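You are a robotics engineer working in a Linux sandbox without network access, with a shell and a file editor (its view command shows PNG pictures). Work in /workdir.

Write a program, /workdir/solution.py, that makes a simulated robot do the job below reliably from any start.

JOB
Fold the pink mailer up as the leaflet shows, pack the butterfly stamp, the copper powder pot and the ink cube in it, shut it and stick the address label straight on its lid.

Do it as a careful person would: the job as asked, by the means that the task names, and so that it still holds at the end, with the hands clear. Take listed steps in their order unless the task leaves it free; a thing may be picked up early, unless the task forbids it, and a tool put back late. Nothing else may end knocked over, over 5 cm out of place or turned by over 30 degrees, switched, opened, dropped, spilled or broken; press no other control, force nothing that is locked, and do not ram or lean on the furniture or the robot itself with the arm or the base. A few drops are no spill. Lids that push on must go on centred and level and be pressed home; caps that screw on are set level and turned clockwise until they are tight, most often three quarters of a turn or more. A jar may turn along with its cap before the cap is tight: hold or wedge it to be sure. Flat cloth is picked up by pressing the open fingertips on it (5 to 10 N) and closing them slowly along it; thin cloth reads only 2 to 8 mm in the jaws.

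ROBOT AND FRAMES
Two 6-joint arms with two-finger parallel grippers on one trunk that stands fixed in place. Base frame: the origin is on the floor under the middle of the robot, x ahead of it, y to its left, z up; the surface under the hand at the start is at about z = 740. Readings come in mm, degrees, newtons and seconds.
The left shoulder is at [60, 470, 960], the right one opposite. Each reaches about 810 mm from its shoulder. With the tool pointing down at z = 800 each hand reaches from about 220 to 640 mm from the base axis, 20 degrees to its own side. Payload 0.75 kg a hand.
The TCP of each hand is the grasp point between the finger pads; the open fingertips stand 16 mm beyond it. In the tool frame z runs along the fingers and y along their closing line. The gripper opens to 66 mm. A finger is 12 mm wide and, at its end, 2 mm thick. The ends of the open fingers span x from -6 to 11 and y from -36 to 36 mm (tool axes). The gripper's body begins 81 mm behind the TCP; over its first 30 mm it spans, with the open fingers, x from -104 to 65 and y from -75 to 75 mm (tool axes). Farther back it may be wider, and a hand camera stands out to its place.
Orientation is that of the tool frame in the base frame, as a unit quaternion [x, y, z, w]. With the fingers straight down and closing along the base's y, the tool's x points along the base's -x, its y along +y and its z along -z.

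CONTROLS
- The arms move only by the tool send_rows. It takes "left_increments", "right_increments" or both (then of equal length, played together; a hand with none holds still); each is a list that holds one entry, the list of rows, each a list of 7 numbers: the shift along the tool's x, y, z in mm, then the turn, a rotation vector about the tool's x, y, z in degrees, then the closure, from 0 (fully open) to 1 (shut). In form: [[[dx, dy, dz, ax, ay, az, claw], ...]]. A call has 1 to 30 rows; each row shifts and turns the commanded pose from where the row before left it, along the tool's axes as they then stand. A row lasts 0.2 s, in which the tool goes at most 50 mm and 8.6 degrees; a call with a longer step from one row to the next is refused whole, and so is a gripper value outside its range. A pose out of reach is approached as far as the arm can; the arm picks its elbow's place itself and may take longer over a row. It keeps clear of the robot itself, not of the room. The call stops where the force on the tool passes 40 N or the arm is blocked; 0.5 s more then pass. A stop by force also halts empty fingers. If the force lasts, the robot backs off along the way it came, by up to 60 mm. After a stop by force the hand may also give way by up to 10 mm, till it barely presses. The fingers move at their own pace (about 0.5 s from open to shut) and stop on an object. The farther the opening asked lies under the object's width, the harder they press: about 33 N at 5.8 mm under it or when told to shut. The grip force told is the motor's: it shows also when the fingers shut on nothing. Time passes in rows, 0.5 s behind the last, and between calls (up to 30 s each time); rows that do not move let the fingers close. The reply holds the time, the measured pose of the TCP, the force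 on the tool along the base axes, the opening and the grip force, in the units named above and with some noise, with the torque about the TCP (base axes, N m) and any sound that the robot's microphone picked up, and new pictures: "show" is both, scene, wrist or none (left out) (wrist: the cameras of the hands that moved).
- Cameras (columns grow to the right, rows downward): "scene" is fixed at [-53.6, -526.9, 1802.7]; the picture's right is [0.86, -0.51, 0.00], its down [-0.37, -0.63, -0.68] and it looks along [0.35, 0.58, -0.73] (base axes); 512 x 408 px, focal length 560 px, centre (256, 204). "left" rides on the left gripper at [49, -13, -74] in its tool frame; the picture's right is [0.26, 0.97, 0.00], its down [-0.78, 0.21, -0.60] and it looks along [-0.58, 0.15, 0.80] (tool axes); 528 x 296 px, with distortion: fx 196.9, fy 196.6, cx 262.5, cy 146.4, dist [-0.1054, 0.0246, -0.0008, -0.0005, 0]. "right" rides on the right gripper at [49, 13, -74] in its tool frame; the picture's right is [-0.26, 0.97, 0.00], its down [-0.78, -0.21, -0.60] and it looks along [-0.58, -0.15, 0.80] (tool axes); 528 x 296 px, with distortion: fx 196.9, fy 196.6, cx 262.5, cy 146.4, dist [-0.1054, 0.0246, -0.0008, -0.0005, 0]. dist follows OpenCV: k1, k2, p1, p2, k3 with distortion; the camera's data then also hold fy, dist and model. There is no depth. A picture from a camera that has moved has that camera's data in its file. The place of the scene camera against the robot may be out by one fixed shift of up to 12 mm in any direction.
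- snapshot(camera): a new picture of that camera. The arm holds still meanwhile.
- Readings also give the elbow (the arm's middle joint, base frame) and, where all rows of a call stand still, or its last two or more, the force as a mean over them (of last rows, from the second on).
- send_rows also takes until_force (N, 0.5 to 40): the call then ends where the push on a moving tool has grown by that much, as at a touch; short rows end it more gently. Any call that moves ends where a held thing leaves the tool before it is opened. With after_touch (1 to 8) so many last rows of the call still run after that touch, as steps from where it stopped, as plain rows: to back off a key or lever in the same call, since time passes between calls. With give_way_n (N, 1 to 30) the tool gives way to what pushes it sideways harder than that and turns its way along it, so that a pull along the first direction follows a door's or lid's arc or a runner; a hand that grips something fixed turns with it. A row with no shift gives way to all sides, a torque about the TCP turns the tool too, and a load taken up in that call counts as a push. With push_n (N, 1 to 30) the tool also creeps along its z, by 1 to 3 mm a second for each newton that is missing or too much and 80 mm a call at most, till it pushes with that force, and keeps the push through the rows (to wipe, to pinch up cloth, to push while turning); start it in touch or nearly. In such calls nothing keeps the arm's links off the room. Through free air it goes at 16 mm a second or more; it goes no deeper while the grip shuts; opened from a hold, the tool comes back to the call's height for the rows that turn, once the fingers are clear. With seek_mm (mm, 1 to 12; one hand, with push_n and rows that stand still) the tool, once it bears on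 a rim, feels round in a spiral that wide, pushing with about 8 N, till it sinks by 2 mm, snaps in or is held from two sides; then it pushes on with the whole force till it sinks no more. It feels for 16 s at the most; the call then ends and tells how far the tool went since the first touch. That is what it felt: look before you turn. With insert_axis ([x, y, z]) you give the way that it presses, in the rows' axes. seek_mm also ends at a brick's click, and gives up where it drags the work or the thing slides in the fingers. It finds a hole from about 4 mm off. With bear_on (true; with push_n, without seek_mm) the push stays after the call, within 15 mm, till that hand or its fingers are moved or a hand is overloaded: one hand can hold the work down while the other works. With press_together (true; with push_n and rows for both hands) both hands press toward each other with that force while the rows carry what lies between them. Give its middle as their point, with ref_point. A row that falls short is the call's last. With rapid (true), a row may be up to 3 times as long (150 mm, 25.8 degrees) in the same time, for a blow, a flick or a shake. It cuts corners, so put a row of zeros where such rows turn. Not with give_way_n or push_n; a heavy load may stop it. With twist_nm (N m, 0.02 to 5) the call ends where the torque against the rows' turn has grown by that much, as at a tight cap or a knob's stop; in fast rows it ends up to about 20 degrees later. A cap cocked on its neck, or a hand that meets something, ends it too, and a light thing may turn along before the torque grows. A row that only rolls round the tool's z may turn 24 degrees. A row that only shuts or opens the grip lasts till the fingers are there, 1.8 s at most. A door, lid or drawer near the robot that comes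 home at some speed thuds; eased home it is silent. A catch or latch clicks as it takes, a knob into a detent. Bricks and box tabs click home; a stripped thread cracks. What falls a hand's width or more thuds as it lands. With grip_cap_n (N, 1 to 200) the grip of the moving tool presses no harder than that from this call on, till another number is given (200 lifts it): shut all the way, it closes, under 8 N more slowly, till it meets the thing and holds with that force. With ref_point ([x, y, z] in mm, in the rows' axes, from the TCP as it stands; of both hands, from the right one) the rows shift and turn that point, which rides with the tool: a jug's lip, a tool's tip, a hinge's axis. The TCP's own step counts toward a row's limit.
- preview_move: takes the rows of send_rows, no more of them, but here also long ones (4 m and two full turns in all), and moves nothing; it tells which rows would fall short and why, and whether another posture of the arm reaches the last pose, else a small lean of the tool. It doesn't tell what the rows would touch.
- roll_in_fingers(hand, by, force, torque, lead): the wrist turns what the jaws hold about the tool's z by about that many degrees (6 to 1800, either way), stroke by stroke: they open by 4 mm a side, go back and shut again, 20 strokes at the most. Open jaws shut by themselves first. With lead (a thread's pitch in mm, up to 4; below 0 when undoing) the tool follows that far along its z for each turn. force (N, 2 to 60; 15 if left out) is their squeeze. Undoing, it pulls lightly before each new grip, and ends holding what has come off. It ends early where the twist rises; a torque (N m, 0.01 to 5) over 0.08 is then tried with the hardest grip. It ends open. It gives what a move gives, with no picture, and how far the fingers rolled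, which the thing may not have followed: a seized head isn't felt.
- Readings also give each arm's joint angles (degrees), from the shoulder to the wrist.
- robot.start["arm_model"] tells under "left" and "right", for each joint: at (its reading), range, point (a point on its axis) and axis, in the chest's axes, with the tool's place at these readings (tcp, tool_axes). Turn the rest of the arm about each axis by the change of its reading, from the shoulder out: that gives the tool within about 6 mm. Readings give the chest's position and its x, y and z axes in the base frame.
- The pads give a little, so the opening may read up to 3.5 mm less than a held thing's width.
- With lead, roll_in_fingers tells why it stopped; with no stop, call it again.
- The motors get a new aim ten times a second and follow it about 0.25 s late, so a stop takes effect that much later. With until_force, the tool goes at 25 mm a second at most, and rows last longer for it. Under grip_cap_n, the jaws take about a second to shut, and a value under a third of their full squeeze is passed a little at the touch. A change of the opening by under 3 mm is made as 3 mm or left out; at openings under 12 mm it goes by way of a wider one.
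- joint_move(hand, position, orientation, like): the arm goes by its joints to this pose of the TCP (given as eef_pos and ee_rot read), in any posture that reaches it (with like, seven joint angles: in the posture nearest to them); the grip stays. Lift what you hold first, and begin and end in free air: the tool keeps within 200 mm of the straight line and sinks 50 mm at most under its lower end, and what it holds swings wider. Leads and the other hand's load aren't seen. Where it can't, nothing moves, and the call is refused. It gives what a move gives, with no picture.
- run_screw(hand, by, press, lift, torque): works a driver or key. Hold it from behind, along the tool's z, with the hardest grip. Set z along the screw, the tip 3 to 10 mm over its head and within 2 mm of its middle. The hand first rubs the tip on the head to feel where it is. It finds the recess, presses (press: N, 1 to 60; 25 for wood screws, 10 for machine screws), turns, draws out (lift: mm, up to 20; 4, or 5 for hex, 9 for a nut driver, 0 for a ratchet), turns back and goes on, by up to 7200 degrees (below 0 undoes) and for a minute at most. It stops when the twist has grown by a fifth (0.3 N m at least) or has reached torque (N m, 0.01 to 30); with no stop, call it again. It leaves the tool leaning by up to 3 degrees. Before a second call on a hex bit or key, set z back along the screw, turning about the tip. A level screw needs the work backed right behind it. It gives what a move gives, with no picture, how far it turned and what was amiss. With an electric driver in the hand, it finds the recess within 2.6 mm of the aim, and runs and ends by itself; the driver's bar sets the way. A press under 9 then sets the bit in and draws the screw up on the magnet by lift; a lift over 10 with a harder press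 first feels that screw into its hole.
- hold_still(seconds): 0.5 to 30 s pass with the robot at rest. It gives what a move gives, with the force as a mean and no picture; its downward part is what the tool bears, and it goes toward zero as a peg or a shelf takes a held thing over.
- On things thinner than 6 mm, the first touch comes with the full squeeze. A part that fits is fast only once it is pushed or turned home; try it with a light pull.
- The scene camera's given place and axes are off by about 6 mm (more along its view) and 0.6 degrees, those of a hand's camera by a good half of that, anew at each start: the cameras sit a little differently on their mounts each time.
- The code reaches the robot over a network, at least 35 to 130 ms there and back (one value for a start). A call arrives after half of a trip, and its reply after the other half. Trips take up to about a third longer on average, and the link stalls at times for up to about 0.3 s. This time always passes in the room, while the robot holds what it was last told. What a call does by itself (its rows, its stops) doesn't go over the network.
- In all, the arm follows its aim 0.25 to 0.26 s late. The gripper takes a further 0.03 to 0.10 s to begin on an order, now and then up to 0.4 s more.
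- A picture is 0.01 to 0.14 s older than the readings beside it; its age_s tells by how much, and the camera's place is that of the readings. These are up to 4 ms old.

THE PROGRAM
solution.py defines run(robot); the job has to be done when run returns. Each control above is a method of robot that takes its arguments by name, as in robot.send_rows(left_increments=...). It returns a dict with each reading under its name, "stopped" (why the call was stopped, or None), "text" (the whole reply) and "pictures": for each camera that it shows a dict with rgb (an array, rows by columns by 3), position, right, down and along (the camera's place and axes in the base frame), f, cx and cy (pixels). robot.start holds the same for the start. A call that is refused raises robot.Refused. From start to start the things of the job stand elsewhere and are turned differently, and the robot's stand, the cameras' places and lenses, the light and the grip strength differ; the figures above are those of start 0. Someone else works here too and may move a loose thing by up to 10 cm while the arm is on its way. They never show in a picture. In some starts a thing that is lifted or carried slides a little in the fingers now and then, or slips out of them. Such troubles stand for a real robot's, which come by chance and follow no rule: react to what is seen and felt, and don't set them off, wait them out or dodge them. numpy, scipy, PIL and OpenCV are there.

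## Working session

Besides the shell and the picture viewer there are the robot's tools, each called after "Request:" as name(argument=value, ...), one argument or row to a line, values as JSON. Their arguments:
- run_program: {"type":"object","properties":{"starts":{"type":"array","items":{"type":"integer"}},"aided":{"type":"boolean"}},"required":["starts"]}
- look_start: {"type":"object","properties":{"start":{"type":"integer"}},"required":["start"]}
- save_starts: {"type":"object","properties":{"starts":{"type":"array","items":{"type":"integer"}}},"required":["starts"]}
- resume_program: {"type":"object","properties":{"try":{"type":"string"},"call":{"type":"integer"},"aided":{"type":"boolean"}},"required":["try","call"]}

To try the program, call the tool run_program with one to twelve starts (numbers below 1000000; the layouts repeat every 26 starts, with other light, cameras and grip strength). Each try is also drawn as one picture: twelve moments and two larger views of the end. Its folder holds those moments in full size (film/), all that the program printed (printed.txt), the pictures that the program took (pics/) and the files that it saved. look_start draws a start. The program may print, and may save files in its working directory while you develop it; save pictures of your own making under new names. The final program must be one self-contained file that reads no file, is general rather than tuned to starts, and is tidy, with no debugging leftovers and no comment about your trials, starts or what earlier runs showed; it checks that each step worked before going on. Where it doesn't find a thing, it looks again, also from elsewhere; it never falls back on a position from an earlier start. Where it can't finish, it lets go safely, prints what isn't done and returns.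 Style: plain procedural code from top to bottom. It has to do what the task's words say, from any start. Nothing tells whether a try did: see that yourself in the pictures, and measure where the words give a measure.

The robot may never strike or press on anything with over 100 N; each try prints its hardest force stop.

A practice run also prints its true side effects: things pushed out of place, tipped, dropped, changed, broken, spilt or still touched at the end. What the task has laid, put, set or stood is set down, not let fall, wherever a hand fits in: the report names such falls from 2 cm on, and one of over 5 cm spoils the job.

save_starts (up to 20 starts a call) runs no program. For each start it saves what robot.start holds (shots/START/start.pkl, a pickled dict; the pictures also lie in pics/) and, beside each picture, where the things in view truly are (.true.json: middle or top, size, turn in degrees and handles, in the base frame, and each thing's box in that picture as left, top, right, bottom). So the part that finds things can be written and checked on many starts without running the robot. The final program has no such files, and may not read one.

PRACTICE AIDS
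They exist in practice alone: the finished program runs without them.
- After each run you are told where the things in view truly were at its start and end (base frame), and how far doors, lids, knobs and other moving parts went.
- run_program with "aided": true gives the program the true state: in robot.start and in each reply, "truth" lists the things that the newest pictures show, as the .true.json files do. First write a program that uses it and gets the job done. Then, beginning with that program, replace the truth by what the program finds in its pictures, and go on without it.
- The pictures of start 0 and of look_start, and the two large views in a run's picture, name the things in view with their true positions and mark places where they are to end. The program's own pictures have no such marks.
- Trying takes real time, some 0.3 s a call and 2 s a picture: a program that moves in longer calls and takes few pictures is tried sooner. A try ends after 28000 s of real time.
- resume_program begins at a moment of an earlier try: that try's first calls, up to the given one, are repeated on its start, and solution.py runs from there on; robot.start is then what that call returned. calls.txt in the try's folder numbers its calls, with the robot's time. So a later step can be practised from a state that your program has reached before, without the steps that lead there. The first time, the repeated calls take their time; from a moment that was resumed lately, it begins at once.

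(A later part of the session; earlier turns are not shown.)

```bash
cd /workdir && cat b.sh && wc -l dev/*.py
```

```text
#!/bin/bash
# b.sh exp start [checkpoint] : build and check on the mock
cd /workdir; cat dev/lib.py dev/dbg.py dev/$1.py > solution.py
CKF=$3 python3 dev/mock.py ${2:-5} solution.py $V 2>&1 | tail -${T:-4}
if [ -n "$3" ]; then echo "CK = '$(base64 -w0 $3)'" >> solution.py; python3 -c "import pickle,sys; d=pickle.load(open('$3','rb')); print('resume at call', d['n'])"; fi
   80 dev/dbg.py
   39 dev/e1.py
  192 dev/e10.py
  243 dev/e11.py
  226 dev/e12.py
  241 dev/e13.py
   23 dev/e2.py
   27 dev/e3.py
   22 dev/e4.py
   21 dev/e5.py
   17 dev/e6.py
   27 dev/e7.py
   82 dev/e8.py
   87 dev/e9.py
   49 dev/kin.py
  557 dev/lib.py
   70 dev/mock.py
   76 dev/see.py
 2079 total
```

```bash
cd /workdir && cat dev/lib.py
```

```text
import re

import numpy as np
import cv2
from scipy.spatial import cKDTree
from scipy.spatial.transform import Rotation

HANDS = ('left', 'right')
SIDE = {'left': -1, 'right': 1}
JOINTS = [0, 1, 3, 4, 5, 6]
TABLE = 740.0
CARD = 2.8
TIP = np.array([4.0, 0.0, 16.0])
UP = np.array([0.0, 0.0, 1.0])
S = {}


def rotv(v):
    a = float(np.sqrt(v[0] * v[0] + v[1] * v[1] + v[2] * v[2]))
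    if a < 1e-12:
        return np.eye(3)
    x, y, z = v[0] / a, v[1] / a, v[2] / a
    c, s = np.cos(a), np.sin(a)
    k = 1 - c
    return np.array([[c + x * x * k, x * y * k - z * s, x * z * k + y * s],
                     [x * y * k + z * s, c + y * y * k, y * z * k - x * s],
                     [x * z * k - y * s, y * z * k + x * s, c + z * z * k]])


def logr(R):
    return Rotation.from_matrix(R).as_rotvec()


def Rx(a):
    return rotv([np.radians(a), 0, 0])


def Ry(a):
    return rotv([0, np.radians(a), 0])


def Rz(a):
    return rotv([0, 0, np.radians(a)])


def unit(v):
    v = np.asarray(v, float)
    return v / np.linalg.norm(v)


def square(M):
    U, _, V = np.linalg.svd(np.asarray(M, float))
    return U @ V


def fk(arm, q, full=False):
    R, t, P, A = np.eye(3), np.zeros(3), [], []
    for i in range(6):
        p, a = R @ arm['point'][i] + t, R @ arm['axis'][i]
        P.append(p)
        A.append(a)
        Q = rotv(a * (q[i] - arm['at'][i]))
        R, t = Q @ R, Q @ (t - p) + p
    p, R = R @ arm['tcp'] + t, R @ arm['axes']
    return (p, R, np.array(P), np.array(A)) if full else (p, R)


def ik(arm, p, R, q):
    q = np.array(q, float)
    for _ in range(60):
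        p0, R0, P, A = fk(arm, q, True)
        e = np.r_[p - p0, 200 * logr(R @ R0.T)]
        if np.linalg.norm(e) < 0.03:
            break
        J = np.vstack([np.cross(A, p0 - P).T, 200 * A.T])
        d = np.linalg.solve(J.T @ J + 10 * np.eye(6), J.T @ e)
        q = np.clip(q + d * min(1, 0.3 / np.abs(d).max()), arm['range'][:, 0], arm['range'][:, 1])
    return q, np.linalg.norm(e)


def friction(arm, q):
    p, _, P, _ = fk(arm, q, True)
    reach = np.linalg.norm((P[4] - P[1])[:2]) + 0.3 * np.linalg.norm((p - P[1])[:2])
    return np.radians([0.19, 0.0015 * reach - 0.02, 0.43, 0.14, 0.24, 0.21])


def take(reply):
    S['reply'] = reply
    for h in HANDS:
        arm = S[h]
        p, R = np.array(reply[h + '_eef_pos']), Rotation.from_quat(reply[h + '_ee_rot']).as_matrix()
        arm['read'] = (p, R)
        arm['q'] = ik(arm, p, R, np.radians(np.array(reply[h + '_joint angles'])[JOINTS]))[0]
        arm['width'] = reply[h + '_gripper_width']
    return reply


def setup(robot):
    S.clear()
    S['robot'], S['fold'] = robot, {}
    start = robot.start
    chest = np.array([0, 0, 960.0])
    for h in HANDS:
        m = start['arm_model'][h]
        axis = np.array(m['axis'])[JOINTS]
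        S[h] = dict(at=np.radians(np.array(m['at'])[JOINTS]), range=np.radians(np.array(m['range'])[JOINTS]),
                    point=np.array(m['point'])[JOINTS] + chest, axis=axis / np.linalg.norm(axis, axis=1)[:, None],
                    tcp=np.array(m['tcp']) + chest, axes=square(np.array(m['tool_axes']).T),
                    zero=np.zeros(6), mount=np.zeros(6), bias=np.zeros(6), way=np.zeros(6), claw=0.0, name=h)
    take(start)
    for h in HANDS:
        arm = S[h]
        arm['cmd'], arm['aim'] = arm['read'], arm['q'].copy()
        arm['claw'] = float(np.clip(1 - arm['width'] / 66, 0, 1))


def where(h, point=TIP):
    p, R = fk(S[h], S[h]['q'] + S[h]['zero'])
    return p + R @ point, R


def aimed(h, point=TIP):
    p, R = fk(S[h], S[h]['aim'] + S[h]['zero'])
    return p + R @ point, R


def hand_axes(az, tilt, roll=0.0):
    """Tool leaning `tilt` from plumb, tip toward azimuth `az`; roll 0 has the camera below the fingers."""
    return Rz(az) @ Ry(-tilt) @ np.diag([-1.0, 1, -1]) @ Rz(roll)


def sample(h, poses, point, step, turn):
    """Joint path through the poses, one entry a row."""
    arm = S[h]
    p0, R0 = aimed(h, point)
    ps, Rs, ts = [p0], [R0], [0.0]
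    for p, R in poses:
        ts.append(ts[-1] + max(np.linalg.norm(p - ps[-1]) / step,
                               np.degrees(np.linalg.norm(logr(Rs[-1].T @ R))) / turn, 1e-6))
        ps.append(np.asarray(p, float))
        Rs.append(R)
    n = int(np.ceil(ts[-1]))
    marks = list(np.linspace(0, ts[-1], n + 1)[1:])
    if n > 2 and step > 8:
        marks[-1:] = [marks[-1] - 0.45, marks[-1] - 0.15, marks[-1] - 0.04, marks[-1]]
    q, path = arm['aim'] + arm['zero'], []
    for t in marks:
        i = int(np.clip(np.searchsorted(ts, t), 1, len(ts) - 1))
        f = (t - ts[i - 1]) / (ts[i] - ts[i - 1])
        R = Rs[i - 1] @ rotv(f * logr(Rs[i - 1].T @ Rs[i]))
        q, miss = ik(arm, ps[i - 1] + f * (ps[i] - ps[i - 1]) - R @ point, R, q)
        if miss > 1 or q[2] < np.radians(20):
            raise Failed('the %s hand cannot reach %s %s' % (h, np.round(ps[i]), np.degrees(q).round()))
        path.append(q - arm['zero'])
    return path


class Failed(Exception):
    pass


def goals_for(h, path, claws):
    """Commanded poses along a joint path, with each joint's friction fed forward."""
    arm = S[h]
    goals = []
    for k, q in enumerate(path):
        arm['way'] = np.clip(arm['way'] + np.degrees(q - arm['aim']) / 0.05, -1, 1)
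        lead = arm['bias'] + arm['way'] * friction(arm, q)
        if k == 0:
            goals.append(fk(arm, arm['aim'] + lead) + (arm['claw'] if len(path) > 1 else claws[0],))
        goals.append(fk(arm, q + lead) + (claws[k],))
        arm['aim'] = q
    arm['claw'] = claws[-1]
    return goals


def rows_to(h, p, R, claw):
    """Rows that take the commanded pose to a goal."""
    p0, R0 = S[h]['cmd']
    rv = logr(R0.T @ R)
    n = int(max(1, np.ceil(np.linalg.norm(p - p0) / 49), np.ceil(np.degrees(np.linalg.norm(rv)) / 8.5)))
    S[h]['cmd'] = (p, R)
    return [[float(x) for x in np.r_[(R0 @ rotv(rv * i / n)).T @ (p - p0) / n, np.degrees(rv) / n, claw]] for i in range(n)]


def play(paths, claws=None, show='none', learn=True, carrying=False, **options):
    """Send joint paths of one or both hands, stretched to the same length."""
    n = max(len(p) for p in paths.values())
    goals, before = {}, {}
    for h, path in paths.items():
        full = np.array([S[h]['aim']] + list(path))
        t = np.linspace(0, len(path), n + 1)[1:]
        path = np.stack([np.interp(t, np.arange(len(full)), full[:, j]) for j in range(6)], 1)
        claw = (claws or {}).get(h)
        before[h] = S[h]['q'].copy()
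        goals[h] = goals_for(h, path, list(np.broadcast_to(S[h]['claw'] if claw is None else claw, n)))
    k = 0
    while k <= n:
        rows, index = {h: [] for h in paths}, []
        while k <= n and len(index) < 27:
            group = {h: rows_to(h, *goals[h][k]) for h in paths}
            m = max(len(g) for g in group.values())
            for h, g in group.items():
                rows[h] += g + [[0.0] * 6 + g[-1][6:]] * (m - len(g))
            index += [k] * m
            k += 1
        reply = take(S['robot'].send_rows(show=show if k > n else 'none', **options,
                                          **{h + '_increments': [r] for h, r in rows.items()}))
        if reply['stopped']:
            print('STOP', reply['stopped'])
            for h in paths:
                S[h]['cmd'] = S[h]['read']
            row = re.search(r'row (\d+)', reply['stopped'])
            if carrying or not row or 'left the tool' not in reply['stopped']:
                for h in paths:
                    S[h]['aim'], S[h]['way'] = S[h]['q'].copy(), np.zeros(6)
                raise Failed(reply['stopped'])
            k = index[int(row.group(1)) - 1]
        extra = [x for x in reply['text'].split('\n') if x.split(':')[0] not in reply and 'allow a turn' not in x]
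        if extra and 'picture' not in extra[0]:
            print('TEXT', str(extra)[:300])
    if learn:
        for h in paths:
            arm = S[h]
            sliding = (np.abs(arm['way']) > 0.99) & ((arm['q'] - before[h]) * arm['way'] > np.radians(0.1))
            error = arm['aim'] - arm['q']
            arm['bias'] += np.where(sliding, 0.8 * error, 0)
            arm['aim'] = np.where(sliding, arm['aim'] - 0.8 * error, arm['aim'])
    return reply


def move(h, poses, step=30.0, turn=7.0, claw=None, point=TIP, **options):
    if isinstance(poses, tuple):
        poses = [poses]
    return play({h: sample(h, poses, point, step, turn)}, {h: claw}, **options)


def posture(h, p, R, point=TIP, roll=None):
    """Joint angles for a pose, elbow up and wrist bent down, with the wrist's roll nearest to `roll`."""
    arm = S[h]
    d = p - 216 * R[:, 2] - arm['point'][1]
    seed = np.array([SIDE[h] * np.arctan2(d[1], d[0]), 0.4, 1.6, 0, 1.0, 0])
    seed[5] = np.dot(logr(fk(arm, seed)[1].T @ R), [0, 0, 1]) * np.dot(fk(arm, seed, True)[3][5], fk(arm, seed)[1][:, 2])
    free = dict(arm, range=arm['range'] * [[1], [1], [1], [1], [1], [3]])
    q, miss = ik(free, p - R @ point, R, seed)
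    q[5] = (q[5] + np.pi) % (2 * np.pi) - np.pi
    if miss > 1 or q[2] < np.radians(20) or abs(q[5]) > np.radians(171):
        raise Failed('the %s hand cannot reach %s %s' % (h, np.round(p), np.degrees(q)))
    return q - arm['zero']


def swing(h, p, R, point=TIP):
    """Joint path to a pose that keeps the tip on the straight line but turns the wrist by its joints."""
    arm = S[h]
    q0, q1 = arm['aim'] + arm['zero'], posture(h, p, R, point) + arm['zero']
    p0 = aimed(h, point)[0]
    n = int(np.ceil(max(np.linalg.norm(p - p0) / 35, np.degrees(np.abs(q1 - q0).max()) / 7, 1)))
    path = []
    for t in np.r_[np.arange(1, n), n - 0.45, n - 0.15, n - 0.04, n] / n:
        q = q0 + t * (q1 - q0)
        Q = fk(arm, q)[1]
        q2, miss = ik(arm, p0 + t * (p - p0) - Q @ point, Q, q)
        path.append((q2 if miss < 1 and np.abs(q2 - q).max() < 0.5 else q) - arm['zero'])
    return path


def travel(h, p, R, claw=None, point=TIP, **options):
    return play({h: swing(h, p, R, point)}, {h: claw}, **options)


def settle(h, p, R, tolerance=0.8, point=TIP, tries=4):
    """Bring the tool's point onto p in free air."""
    for _ in range(tries):
        if np.linalg.norm(where(h, point)[0] - p) < tolerance:
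            break
        arm = S[h]
        error = arm['aim'] - arm['q']
        arm['bias'] += 0.5 * error
        arm['aim'] = arm['aim'] - 0.5 * error
        move(h, (p, R), 4, 2, point=point)
    return where(h, point)[0] - p


def grip(h, claw, **options):
    S[h]['claw'] = claw
    return take(S['robot'].send_rows(**{h + '_increments': [[[0.0] * 6 + [float(claw)]] * 2]}, **options))


# ---------------------------------------------------------------- vision
HALF = [(0, 252.7), (54, 252.7), (62.2, 249.6), (68, 244.6), (71.6, 238.2), (73.1, 231), (73.2, 205.9), (78.2, 205.9),
        (78.2, 198.9), (121.8, 183.7), (121.8, 150.1), (113.9, 136.4), (105.7, 124.9), (97.5, 116.4), (88, 109.7),
        (79, 106.7), (79, 105.3), (86, 105.3), (86, 103.3), (108.5, 101.5), (133.2, 87.2), (133.2, 58.6), (129.6, 54.4),
        (130, 53.2), (142.9, 53.2), (142.9, 49.5), (200.3, 46.2), (200.3, 9.2), (203.1, 7.2)]
HALF += [(x, -y) for x, y in HALF[:16:-1]] + [(11, -105.3), (9.5, -99.6), (5.5, -95.6), (0, -94.1)]


def edge_points(poly, step):
    P, N = [], []
    for a, b in zip(poly, poly[1:]):
        L = np.linalg.norm(b - a)
        n = max(1, int(L / step))
        P += [a + (b - a) * (i + 0.5) / n for i in range(n)]
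        N += [[(a - b)[1] / L, (b - a)[0] / L]] * n
    return np.array(P), np.array(N)


BLANK = np.array(HALF + [(-x, y) for x, y in HALF[-2::-1]], float)
RIM, RIM_NORMAL = edge_points(BLANK, 0.5)
RIM_TREE = cKDTree(RIM)


def cam_pose(pic):
    return np.array(pic['position'], float), square(np.array([pic['right'], pic['down'], pic['along']]).T)


def project(pic, q):
    z = np.maximum(q[..., 2], 1e-3)
    x, y = q[..., 0] / z, q[..., 1] / z
    if 'dist' in pic:
        k1, k2, p1, p2, _ = pic['dist']
        r2 = np.minimum(x * x + y * y, 6)
        k = 1 + k1 * r2 + k2 * r2 * r2
        x, y = x * k + 2 * p1 * x * y + p2 * (r2 + 2 * x * x), y * k + p1 * (r2 + 2 * y * y) + 2 * p2 * x * y
    return np.stack([pic['f'] * x + pic['cx'], pic.get('fy', pic['f']) * y + pic['cy']], -1)


def rays(pic, uv):
    uv = np.asarray(uv, float).reshape(-1, 2)
    x = xd = (uv[:, 0] - pic['cx']) / pic['f']
    y = yd = (uv[:, 1] - pic['cy']) / pic.get('fy', pic['f'])
    if 'dist' in pic:
        k1, k2, p1, p2, _ = pic['dist']
        for _ in range(20):
            r2 = x * x + y * y
            k = 1 + k1 * r2 + k2 * r2 * r2
            x, y = (xd - 2 * p1 * x * y - p2 * (r2 + 2 * x * x)) / k, (yd - p1 * (r2 + 2 * y * y) - 2 * p2 * x * y) / k
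    return np.stack([x, y, np.ones_like(x)], -1)


def dark_mask(rgb):
    v = cv2.GaussianBlur(rgb.max(-1).astype(np.float32), (0, 0), 0.7)
    return cv2.morphologyEx((v < 0.42 * np.percentile(v, 85)).astype(np.uint8), cv2.MORPH_OPEN, np.ones((5, 5)))


def pink_mask(rgb):
    L = np.log(cv2.GaussianBlur(rgb.astype(np.float32), (0, 0), 0.7) + 6)
    k = L[..., 2] + 0.6 * L[..., 0] - 1.6 * L[..., 1]
    v = rgb.max(-1)
    lit = v > 0.42 * np.percentile(v, 85)
    level = np.median(k[lit & (k > np.percentile(k[lit], 97) - 0.15)])
    return cv2.morphologyEx(((k > level - 0.2) & lit).astype(np.uint8), cv2.MORPH_OPEN, np.ones((3, 3)))


def pink_edge(rgb):
    f = rgb.astype(np.float32)
    lin = f[..., 2] + 0.45 * f[..., 0] - 1.45 * f[..., 1]
    m = pink_mask(rgb)
    dark = cv2.dilate(dark_mask(rgb), np.ones((9, 9)))
    core = cv2.erode(m, np.ones((5, 5))).astype(np.float32)
    near = cv2.dilate(m, np.ones((7, 7))) > 0
    rest = (~near & (dark == 0)).astype(np.float32)
    level = sum(cv2.GaussianBlur(lin * w, (0, 0), 4) / (cv2.GaussianBlur(w, (0, 0), 4) + 1e-6) for w in (core, rest)) / 2
    a = np.where(core > 0, 5, np.where(near, cv2.GaussianBlur(lin, (0, 0), 0.6) - level, -5)).astype(np.float32)
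    big = (cv2.resize(a, None, fx=4, fy=4, interpolation=cv2.INTER_LINEAR) > 0).astype(np.uint8)
    lines = [c[:, 0] for c in cv2.findContours(big, cv2.RETR_EXTERNAL, cv2.CHAIN_APPROX_NONE)[0] if cv2.contourArea(c) > 1000]
    if not lines:
        return np.zeros((0, 2))
    uv = (np.vstack(lines)[::8] + 0.5) / 4
    i = uv.astype(int)
    H, W = m.shape
    return uv[(dark[i[:, 1], i[:, 0]] == 0) & (uv[:, 0] > 3) & (uv[:, 0] < W - 3) & (uv[:, 1] > 3) & (uv[:, 1] < H - 3)]


def view(h):
    """The newest picture of a hand's camera with the arm's readings."""
    pic = dict(S['reply']['pictures'][h])
    c, C = cam_pose(pic)
    p, R = S[h]['read']
    pic.update(hand=h, q=S[h]['q'].copy(), seat=(R.T @ (c - p), R.T @ C), width=S[h]['width'])
    return pic


def camera(pic, zero=None, mount=None):
    arm = S[pic['hand']]
    zero = arm['zero'] if zero is None else zero
    mount = arm['mount'] if mount is None else mount
    p, R = fk(arm, pic['q'] + zero)
    return p + R @ (pic['seat'][0] + mount[:3]), R @ rotv(mount[3:]) @ pic['seat'][1]


def on_blank(pic, c, C, place):
    D = pic['rays'] @ C.T
    t = (TABLE + CARD - c[2]) / np.minimum(D[:, 2], -1e-2)
    P = (c + D * t[:, None] - [place[0], place[1], 0]) @ Rz(place[2])
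    return P[:, :2], t * np.linalg.norm(pic['rays'], axis=1) / pic['f']


def fit_camera(pic, place):
    """Pose of the camera from the outline of the flat blank, and its information matrix."""
    c, C = camera(pic)
    x = np.zeros(6)
    W = np.diag([15.0 ** -2] * 3 + [0.08 ** -2] * 3)
    steps = np.diag([1e-2] * 3 + [1e-4] * 3)
    for scale in (14, 12, 10, 8, 6, 4, 3, 2, 2, 1.5, 1, 1, 1, 1):
        P, px = on_blank(pic, c + x[:3], rotv(x[3:]) @ C, place)
        d, j = RIM_TREE.query(P)
        r = ((P - RIM[j]) * RIM_NORMAL[j]).sum(1) / px
        J = np.stack([((on_blank(pic, c + (x + e)[:3], rotv((x + e)[3:]) @ C, place)[0] - P) * RIM_NORMAL[j]).sum(1) / px / e.max()
                      for e in steps], 1)
        w = 1 / (1 + (d / px / scale) ** 2) ** 2 / scale ** 2 / 2
        H = J.T @ (J * w[:, None])
        x -= np.linalg.solve(H + W, J.T @ (w * r) + W @ x)
    return c + x[:3], rotv(x[3:]) @ C, H, int(np.sum(d / px < 1))


def calibrate(pics, place):
    """Joint zeros, camera mounts and the blank's place from pictures of the flat blank."""
    from scipy.optimize import least_squares
    seen = []
    for pic in pics:
        pic['rays'] = rays(pic, pink_edge(pic['rgb']))
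        c, C, H, count = fit_camera(pic, place)
        noise = np.linalg.inv(H + 1e-6 * np.eye(6)) + np.diag([0.6 ** 2] * 3 + [0.003 ** 2] * 3)
        if count > 80:
            seen.append((pic, c, C, np.linalg.cholesky(np.linalg.inv(noise)).T))
    origin = np.array([place[0], place[1], 0])
    spread = np.r_[np.tile(np.r_[np.radians([1, 0.6, 0.6, 2.5, 2.5, 2.5]), [4] * 3, np.radians([0.3] * 3)], 2), 30, 30, 5]

    def misfit(x):
        x = x * spread
        out = []
        for pic, c, C, L in seen:
            k = 12 * HANDS.index(pic['hand'])
            c1, C1 = camera(pic, x[k:k + 6], x[k + 6:k + 12])
            Y = Rz(x[26])
            out.append(L @ np.r_[c1 - (Y @ (c - origin) + origin + [x[24], x[25], 0]), logr(C1 @ (Y @ C).T)])
        for k, h in enumerate(HANDS):
            if 'finger' in S[h]:
                out.append((x[12 * k + 6:12 * k + 9] - S[h]['finger']) / 0.5)
        return np.r_[np.concatenate(out), x / spread]

    fit = least_squares(misfit, np.zeros(27), loss='soft_l1', f_scale=2.0, diff_step=None)
    x = fit.x * spread
    for k, h in enumerate(HANDS):
        S[h]['zero'], S[h]['mount'] = x[12 * k:12 * k + 6], x[12 * k + 6:12 * k + 12]
        print(h, np.degrees(S[h]['zero']).round(2), S[h]['mount'][:3].round(1), np.degrees(S[h]['mount'][3:]).round(2))
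    print('calibrated on', len(seen), 'of', len(pics), 'chi', np.sqrt(2 * fit.cost / len(fit.fun)).round(2))
    return np.array(place) + x[24:]


def at(u, v, z=0.0):
    place = S['place']
    return np.array([place[0], place[1], TABLE]) + Rz(place[2]) @ [u, v, z]


def lean(az, tilt, roll=0.0):
    """Hand axes with the azimuth counted from the box's u."""
    return hand_axes(S['place'][2] + az, tilt, roll)


def stretch(h, tip, R):
    """How far the wrist lies from the shoulder."""
    return np.linalg.norm(tip - 216 * R[:, 2] - S[h]['point'][1])


def park(h):
    travel(h, np.array([300, -SIDE[h] * 400, 950.0]), hand_axes(SIDE[h] * 20, 0))


def survey(place):
    pics = []
    for h in HANDS:
        park(h)
    o = np.array([place[0], place[1], TABLE]) + Rz(place[2]) @ [0, 60, 0]
    for h in HANDS:
        s = SIDE[h]
        for back, height, az, tilt, roll in ((120, 130, 45, 20, 45), (60, 150, 55, 15, 0), (110, 100, 70, 35, -60),
                                             (40, 120, 55, 30, -130), (20, 130, 50, 35, 60), (60, 130, 55, 25, 110)):
            d = unit((o - S[h]['point'][1]) * [1, 1, 0])
            base = np.degrees(np.arctan2(d[1], d[0]))
            p = o - back * d + height * UP
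            while stretch(h, p, hand_axes(base + s * (az - 55), tilt)) > 560:
                p, tilt = p - 4 * d, tilt + 1
            travel(h, p, hand_axes(base + s * (az - 55), tilt, s * roll), claw=0, show='wrist')
            pics.append(view(h))
        park(h)
    return pics


def press(h, depth):
    """Bear down with the tips by commanding `depth` below where they rest."""
    p, R = where(h)
    inward = unit((S[h]['point'][1] - p) * [1, 1, 0])
    return move(h, (p - depth * UP + 0.45 * depth * inward, R), 3, learn=False)


def hold(h, u, v, R, z=8.0, depth=9.0):
    travel(h, at(u, v, 70), R, claw=1)
    move(h, (at(u, v, z + 6), R), 10)
    settle(h, at(u, v, z + 6), R)
    move(h, (at(u, v, z - 4), R), 3, learn=False)
    press(h, depth)


def toe(R, width=66.0):
    """The inner edge of the lower fingertip, in the tool's frame."""
    return TIP - [0, np.sign(R[2, 1]) * width / 2, 0]


def hand_balls(h, width):
    """The hand as balls (x, y, z, radius) in the tool's frame."""
    w, c = width / 2, 13 * SIDE[h]
    fingers = [(x, k * (w + y), z, r) for k in (-1, 1) for x, y, z, r in ((3, 7, -10, 10), (2, 11, -38, 16), (0, 10, -65, 20))]
    return np.array(fingers + [(0, -54, -102, 23), (0, 54, -102, 23), (0, -25, -104, 28), (0, 25, -104, 28), (-78, 0, -112, 30),
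                               (-45, 0, -135, 25), (50, c, -80, 16), (30, c, -100, 14), (0, 0, -140, 38), (0, 0, -190, 36)], float)


def make_panels():
    """Each panel: its parent, a point on its crease, the direction it lies in, and its outline on the flat blank."""
    def both(half):
        return half + [(-u, v) for u, v in half[::-1]]
    ear = [(84.8, 53.4), (129.6, 54.4), (133.2, 58.6), (133.2, 87.2), (108.5, 101.5), (84.8, 103.3)]
    panels = {
        'base': (None, (0, 0), (0, 1), both([(88.2, -51.5), (88.2, 51.5)])),
        'front': ('base', (0, -51.5), (0, -1), both([(84.8, -51.5), (86, -105.3), (11, -105.3), (9.5, -99.6), (5.5, -95.6), (1, -94.1)])),
        'back': ('base', (0, 51.5), (0, 1), both([(84.8, 51.5), (86, 105.0)])),
        'lid': ('back', (0, 104.6), (0, 1), both([(78.6, 104.6), (78.2, 205.4)])),
        'tuck': ('lid', (0, 204.7), (0, 1), both([(73.2, 204.7), (73.1, 231), (71.6, 238.2), (68, 244.6), (62.2, 249.6), (54, 252.7)]))}
    for h, s in SIDE.items():
        for name, parent, crease, outline in (
                ('front ear', 'front', 84.8, [(u, -v) for u, v in ear]),
                ('back ear', 'back', 84.8, ear),
                ('outer', 'base', 88.2, [(88.2, -53.2), (142.2, -53.2), (142.2, 53.2), (88.2, 53.2)]),
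                ('top', h + ' outer', 141.25, [(141.25, -49.5), (148.1, -49.2), (148.1, 49.2), (141.25, 49.5)]),
                ('inner', h + ' top', 148.1, [(148.1, -49.2), (200.3, -46.2), (200.3, -9.2), (203.1, -7.2), (203.1, 7.2),
                                              (200.3, 9.2), (200.3, 46.2), (148.1, 49.2)]),
                ('wing', 'lid', 76.8, [(76.8, 106.3), (88, 109.7), (97.5, 116.4), (105.7, 124.9), (113.9, 136.4), (121.8, 150.1),
                                       (121.8, 183.7), (76.8, 199.4)])):
            panels[h + ' ' + name] = (parent, (s * crease, 0), (s, 0), [(s * u, v) for u, v in outline])
    return panels


PANELS = make_panels()


def panel_frames(fold, place):
    """For each panel the turn and shift that take its flat (u, v, 0) to the base frame."""
    frames = {}
    for name, (parent, crease, out, _) in PANELS.items():
        if parent is None:
            frames[name] = Rz(place[2]), np.array([place[0], place[1], TABLE + CARD / 2])
        else:
            R, t = frames[parent]
            Q = rotv(np.radians(fold.get(name, 0.0)) * np.array([out[1], -out[0], 0]))
            c = np.array([crease[0], crease[1], 0])
            frames[name] = R @ Q, t + R @ (c - Q @ c)
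    return frames
```

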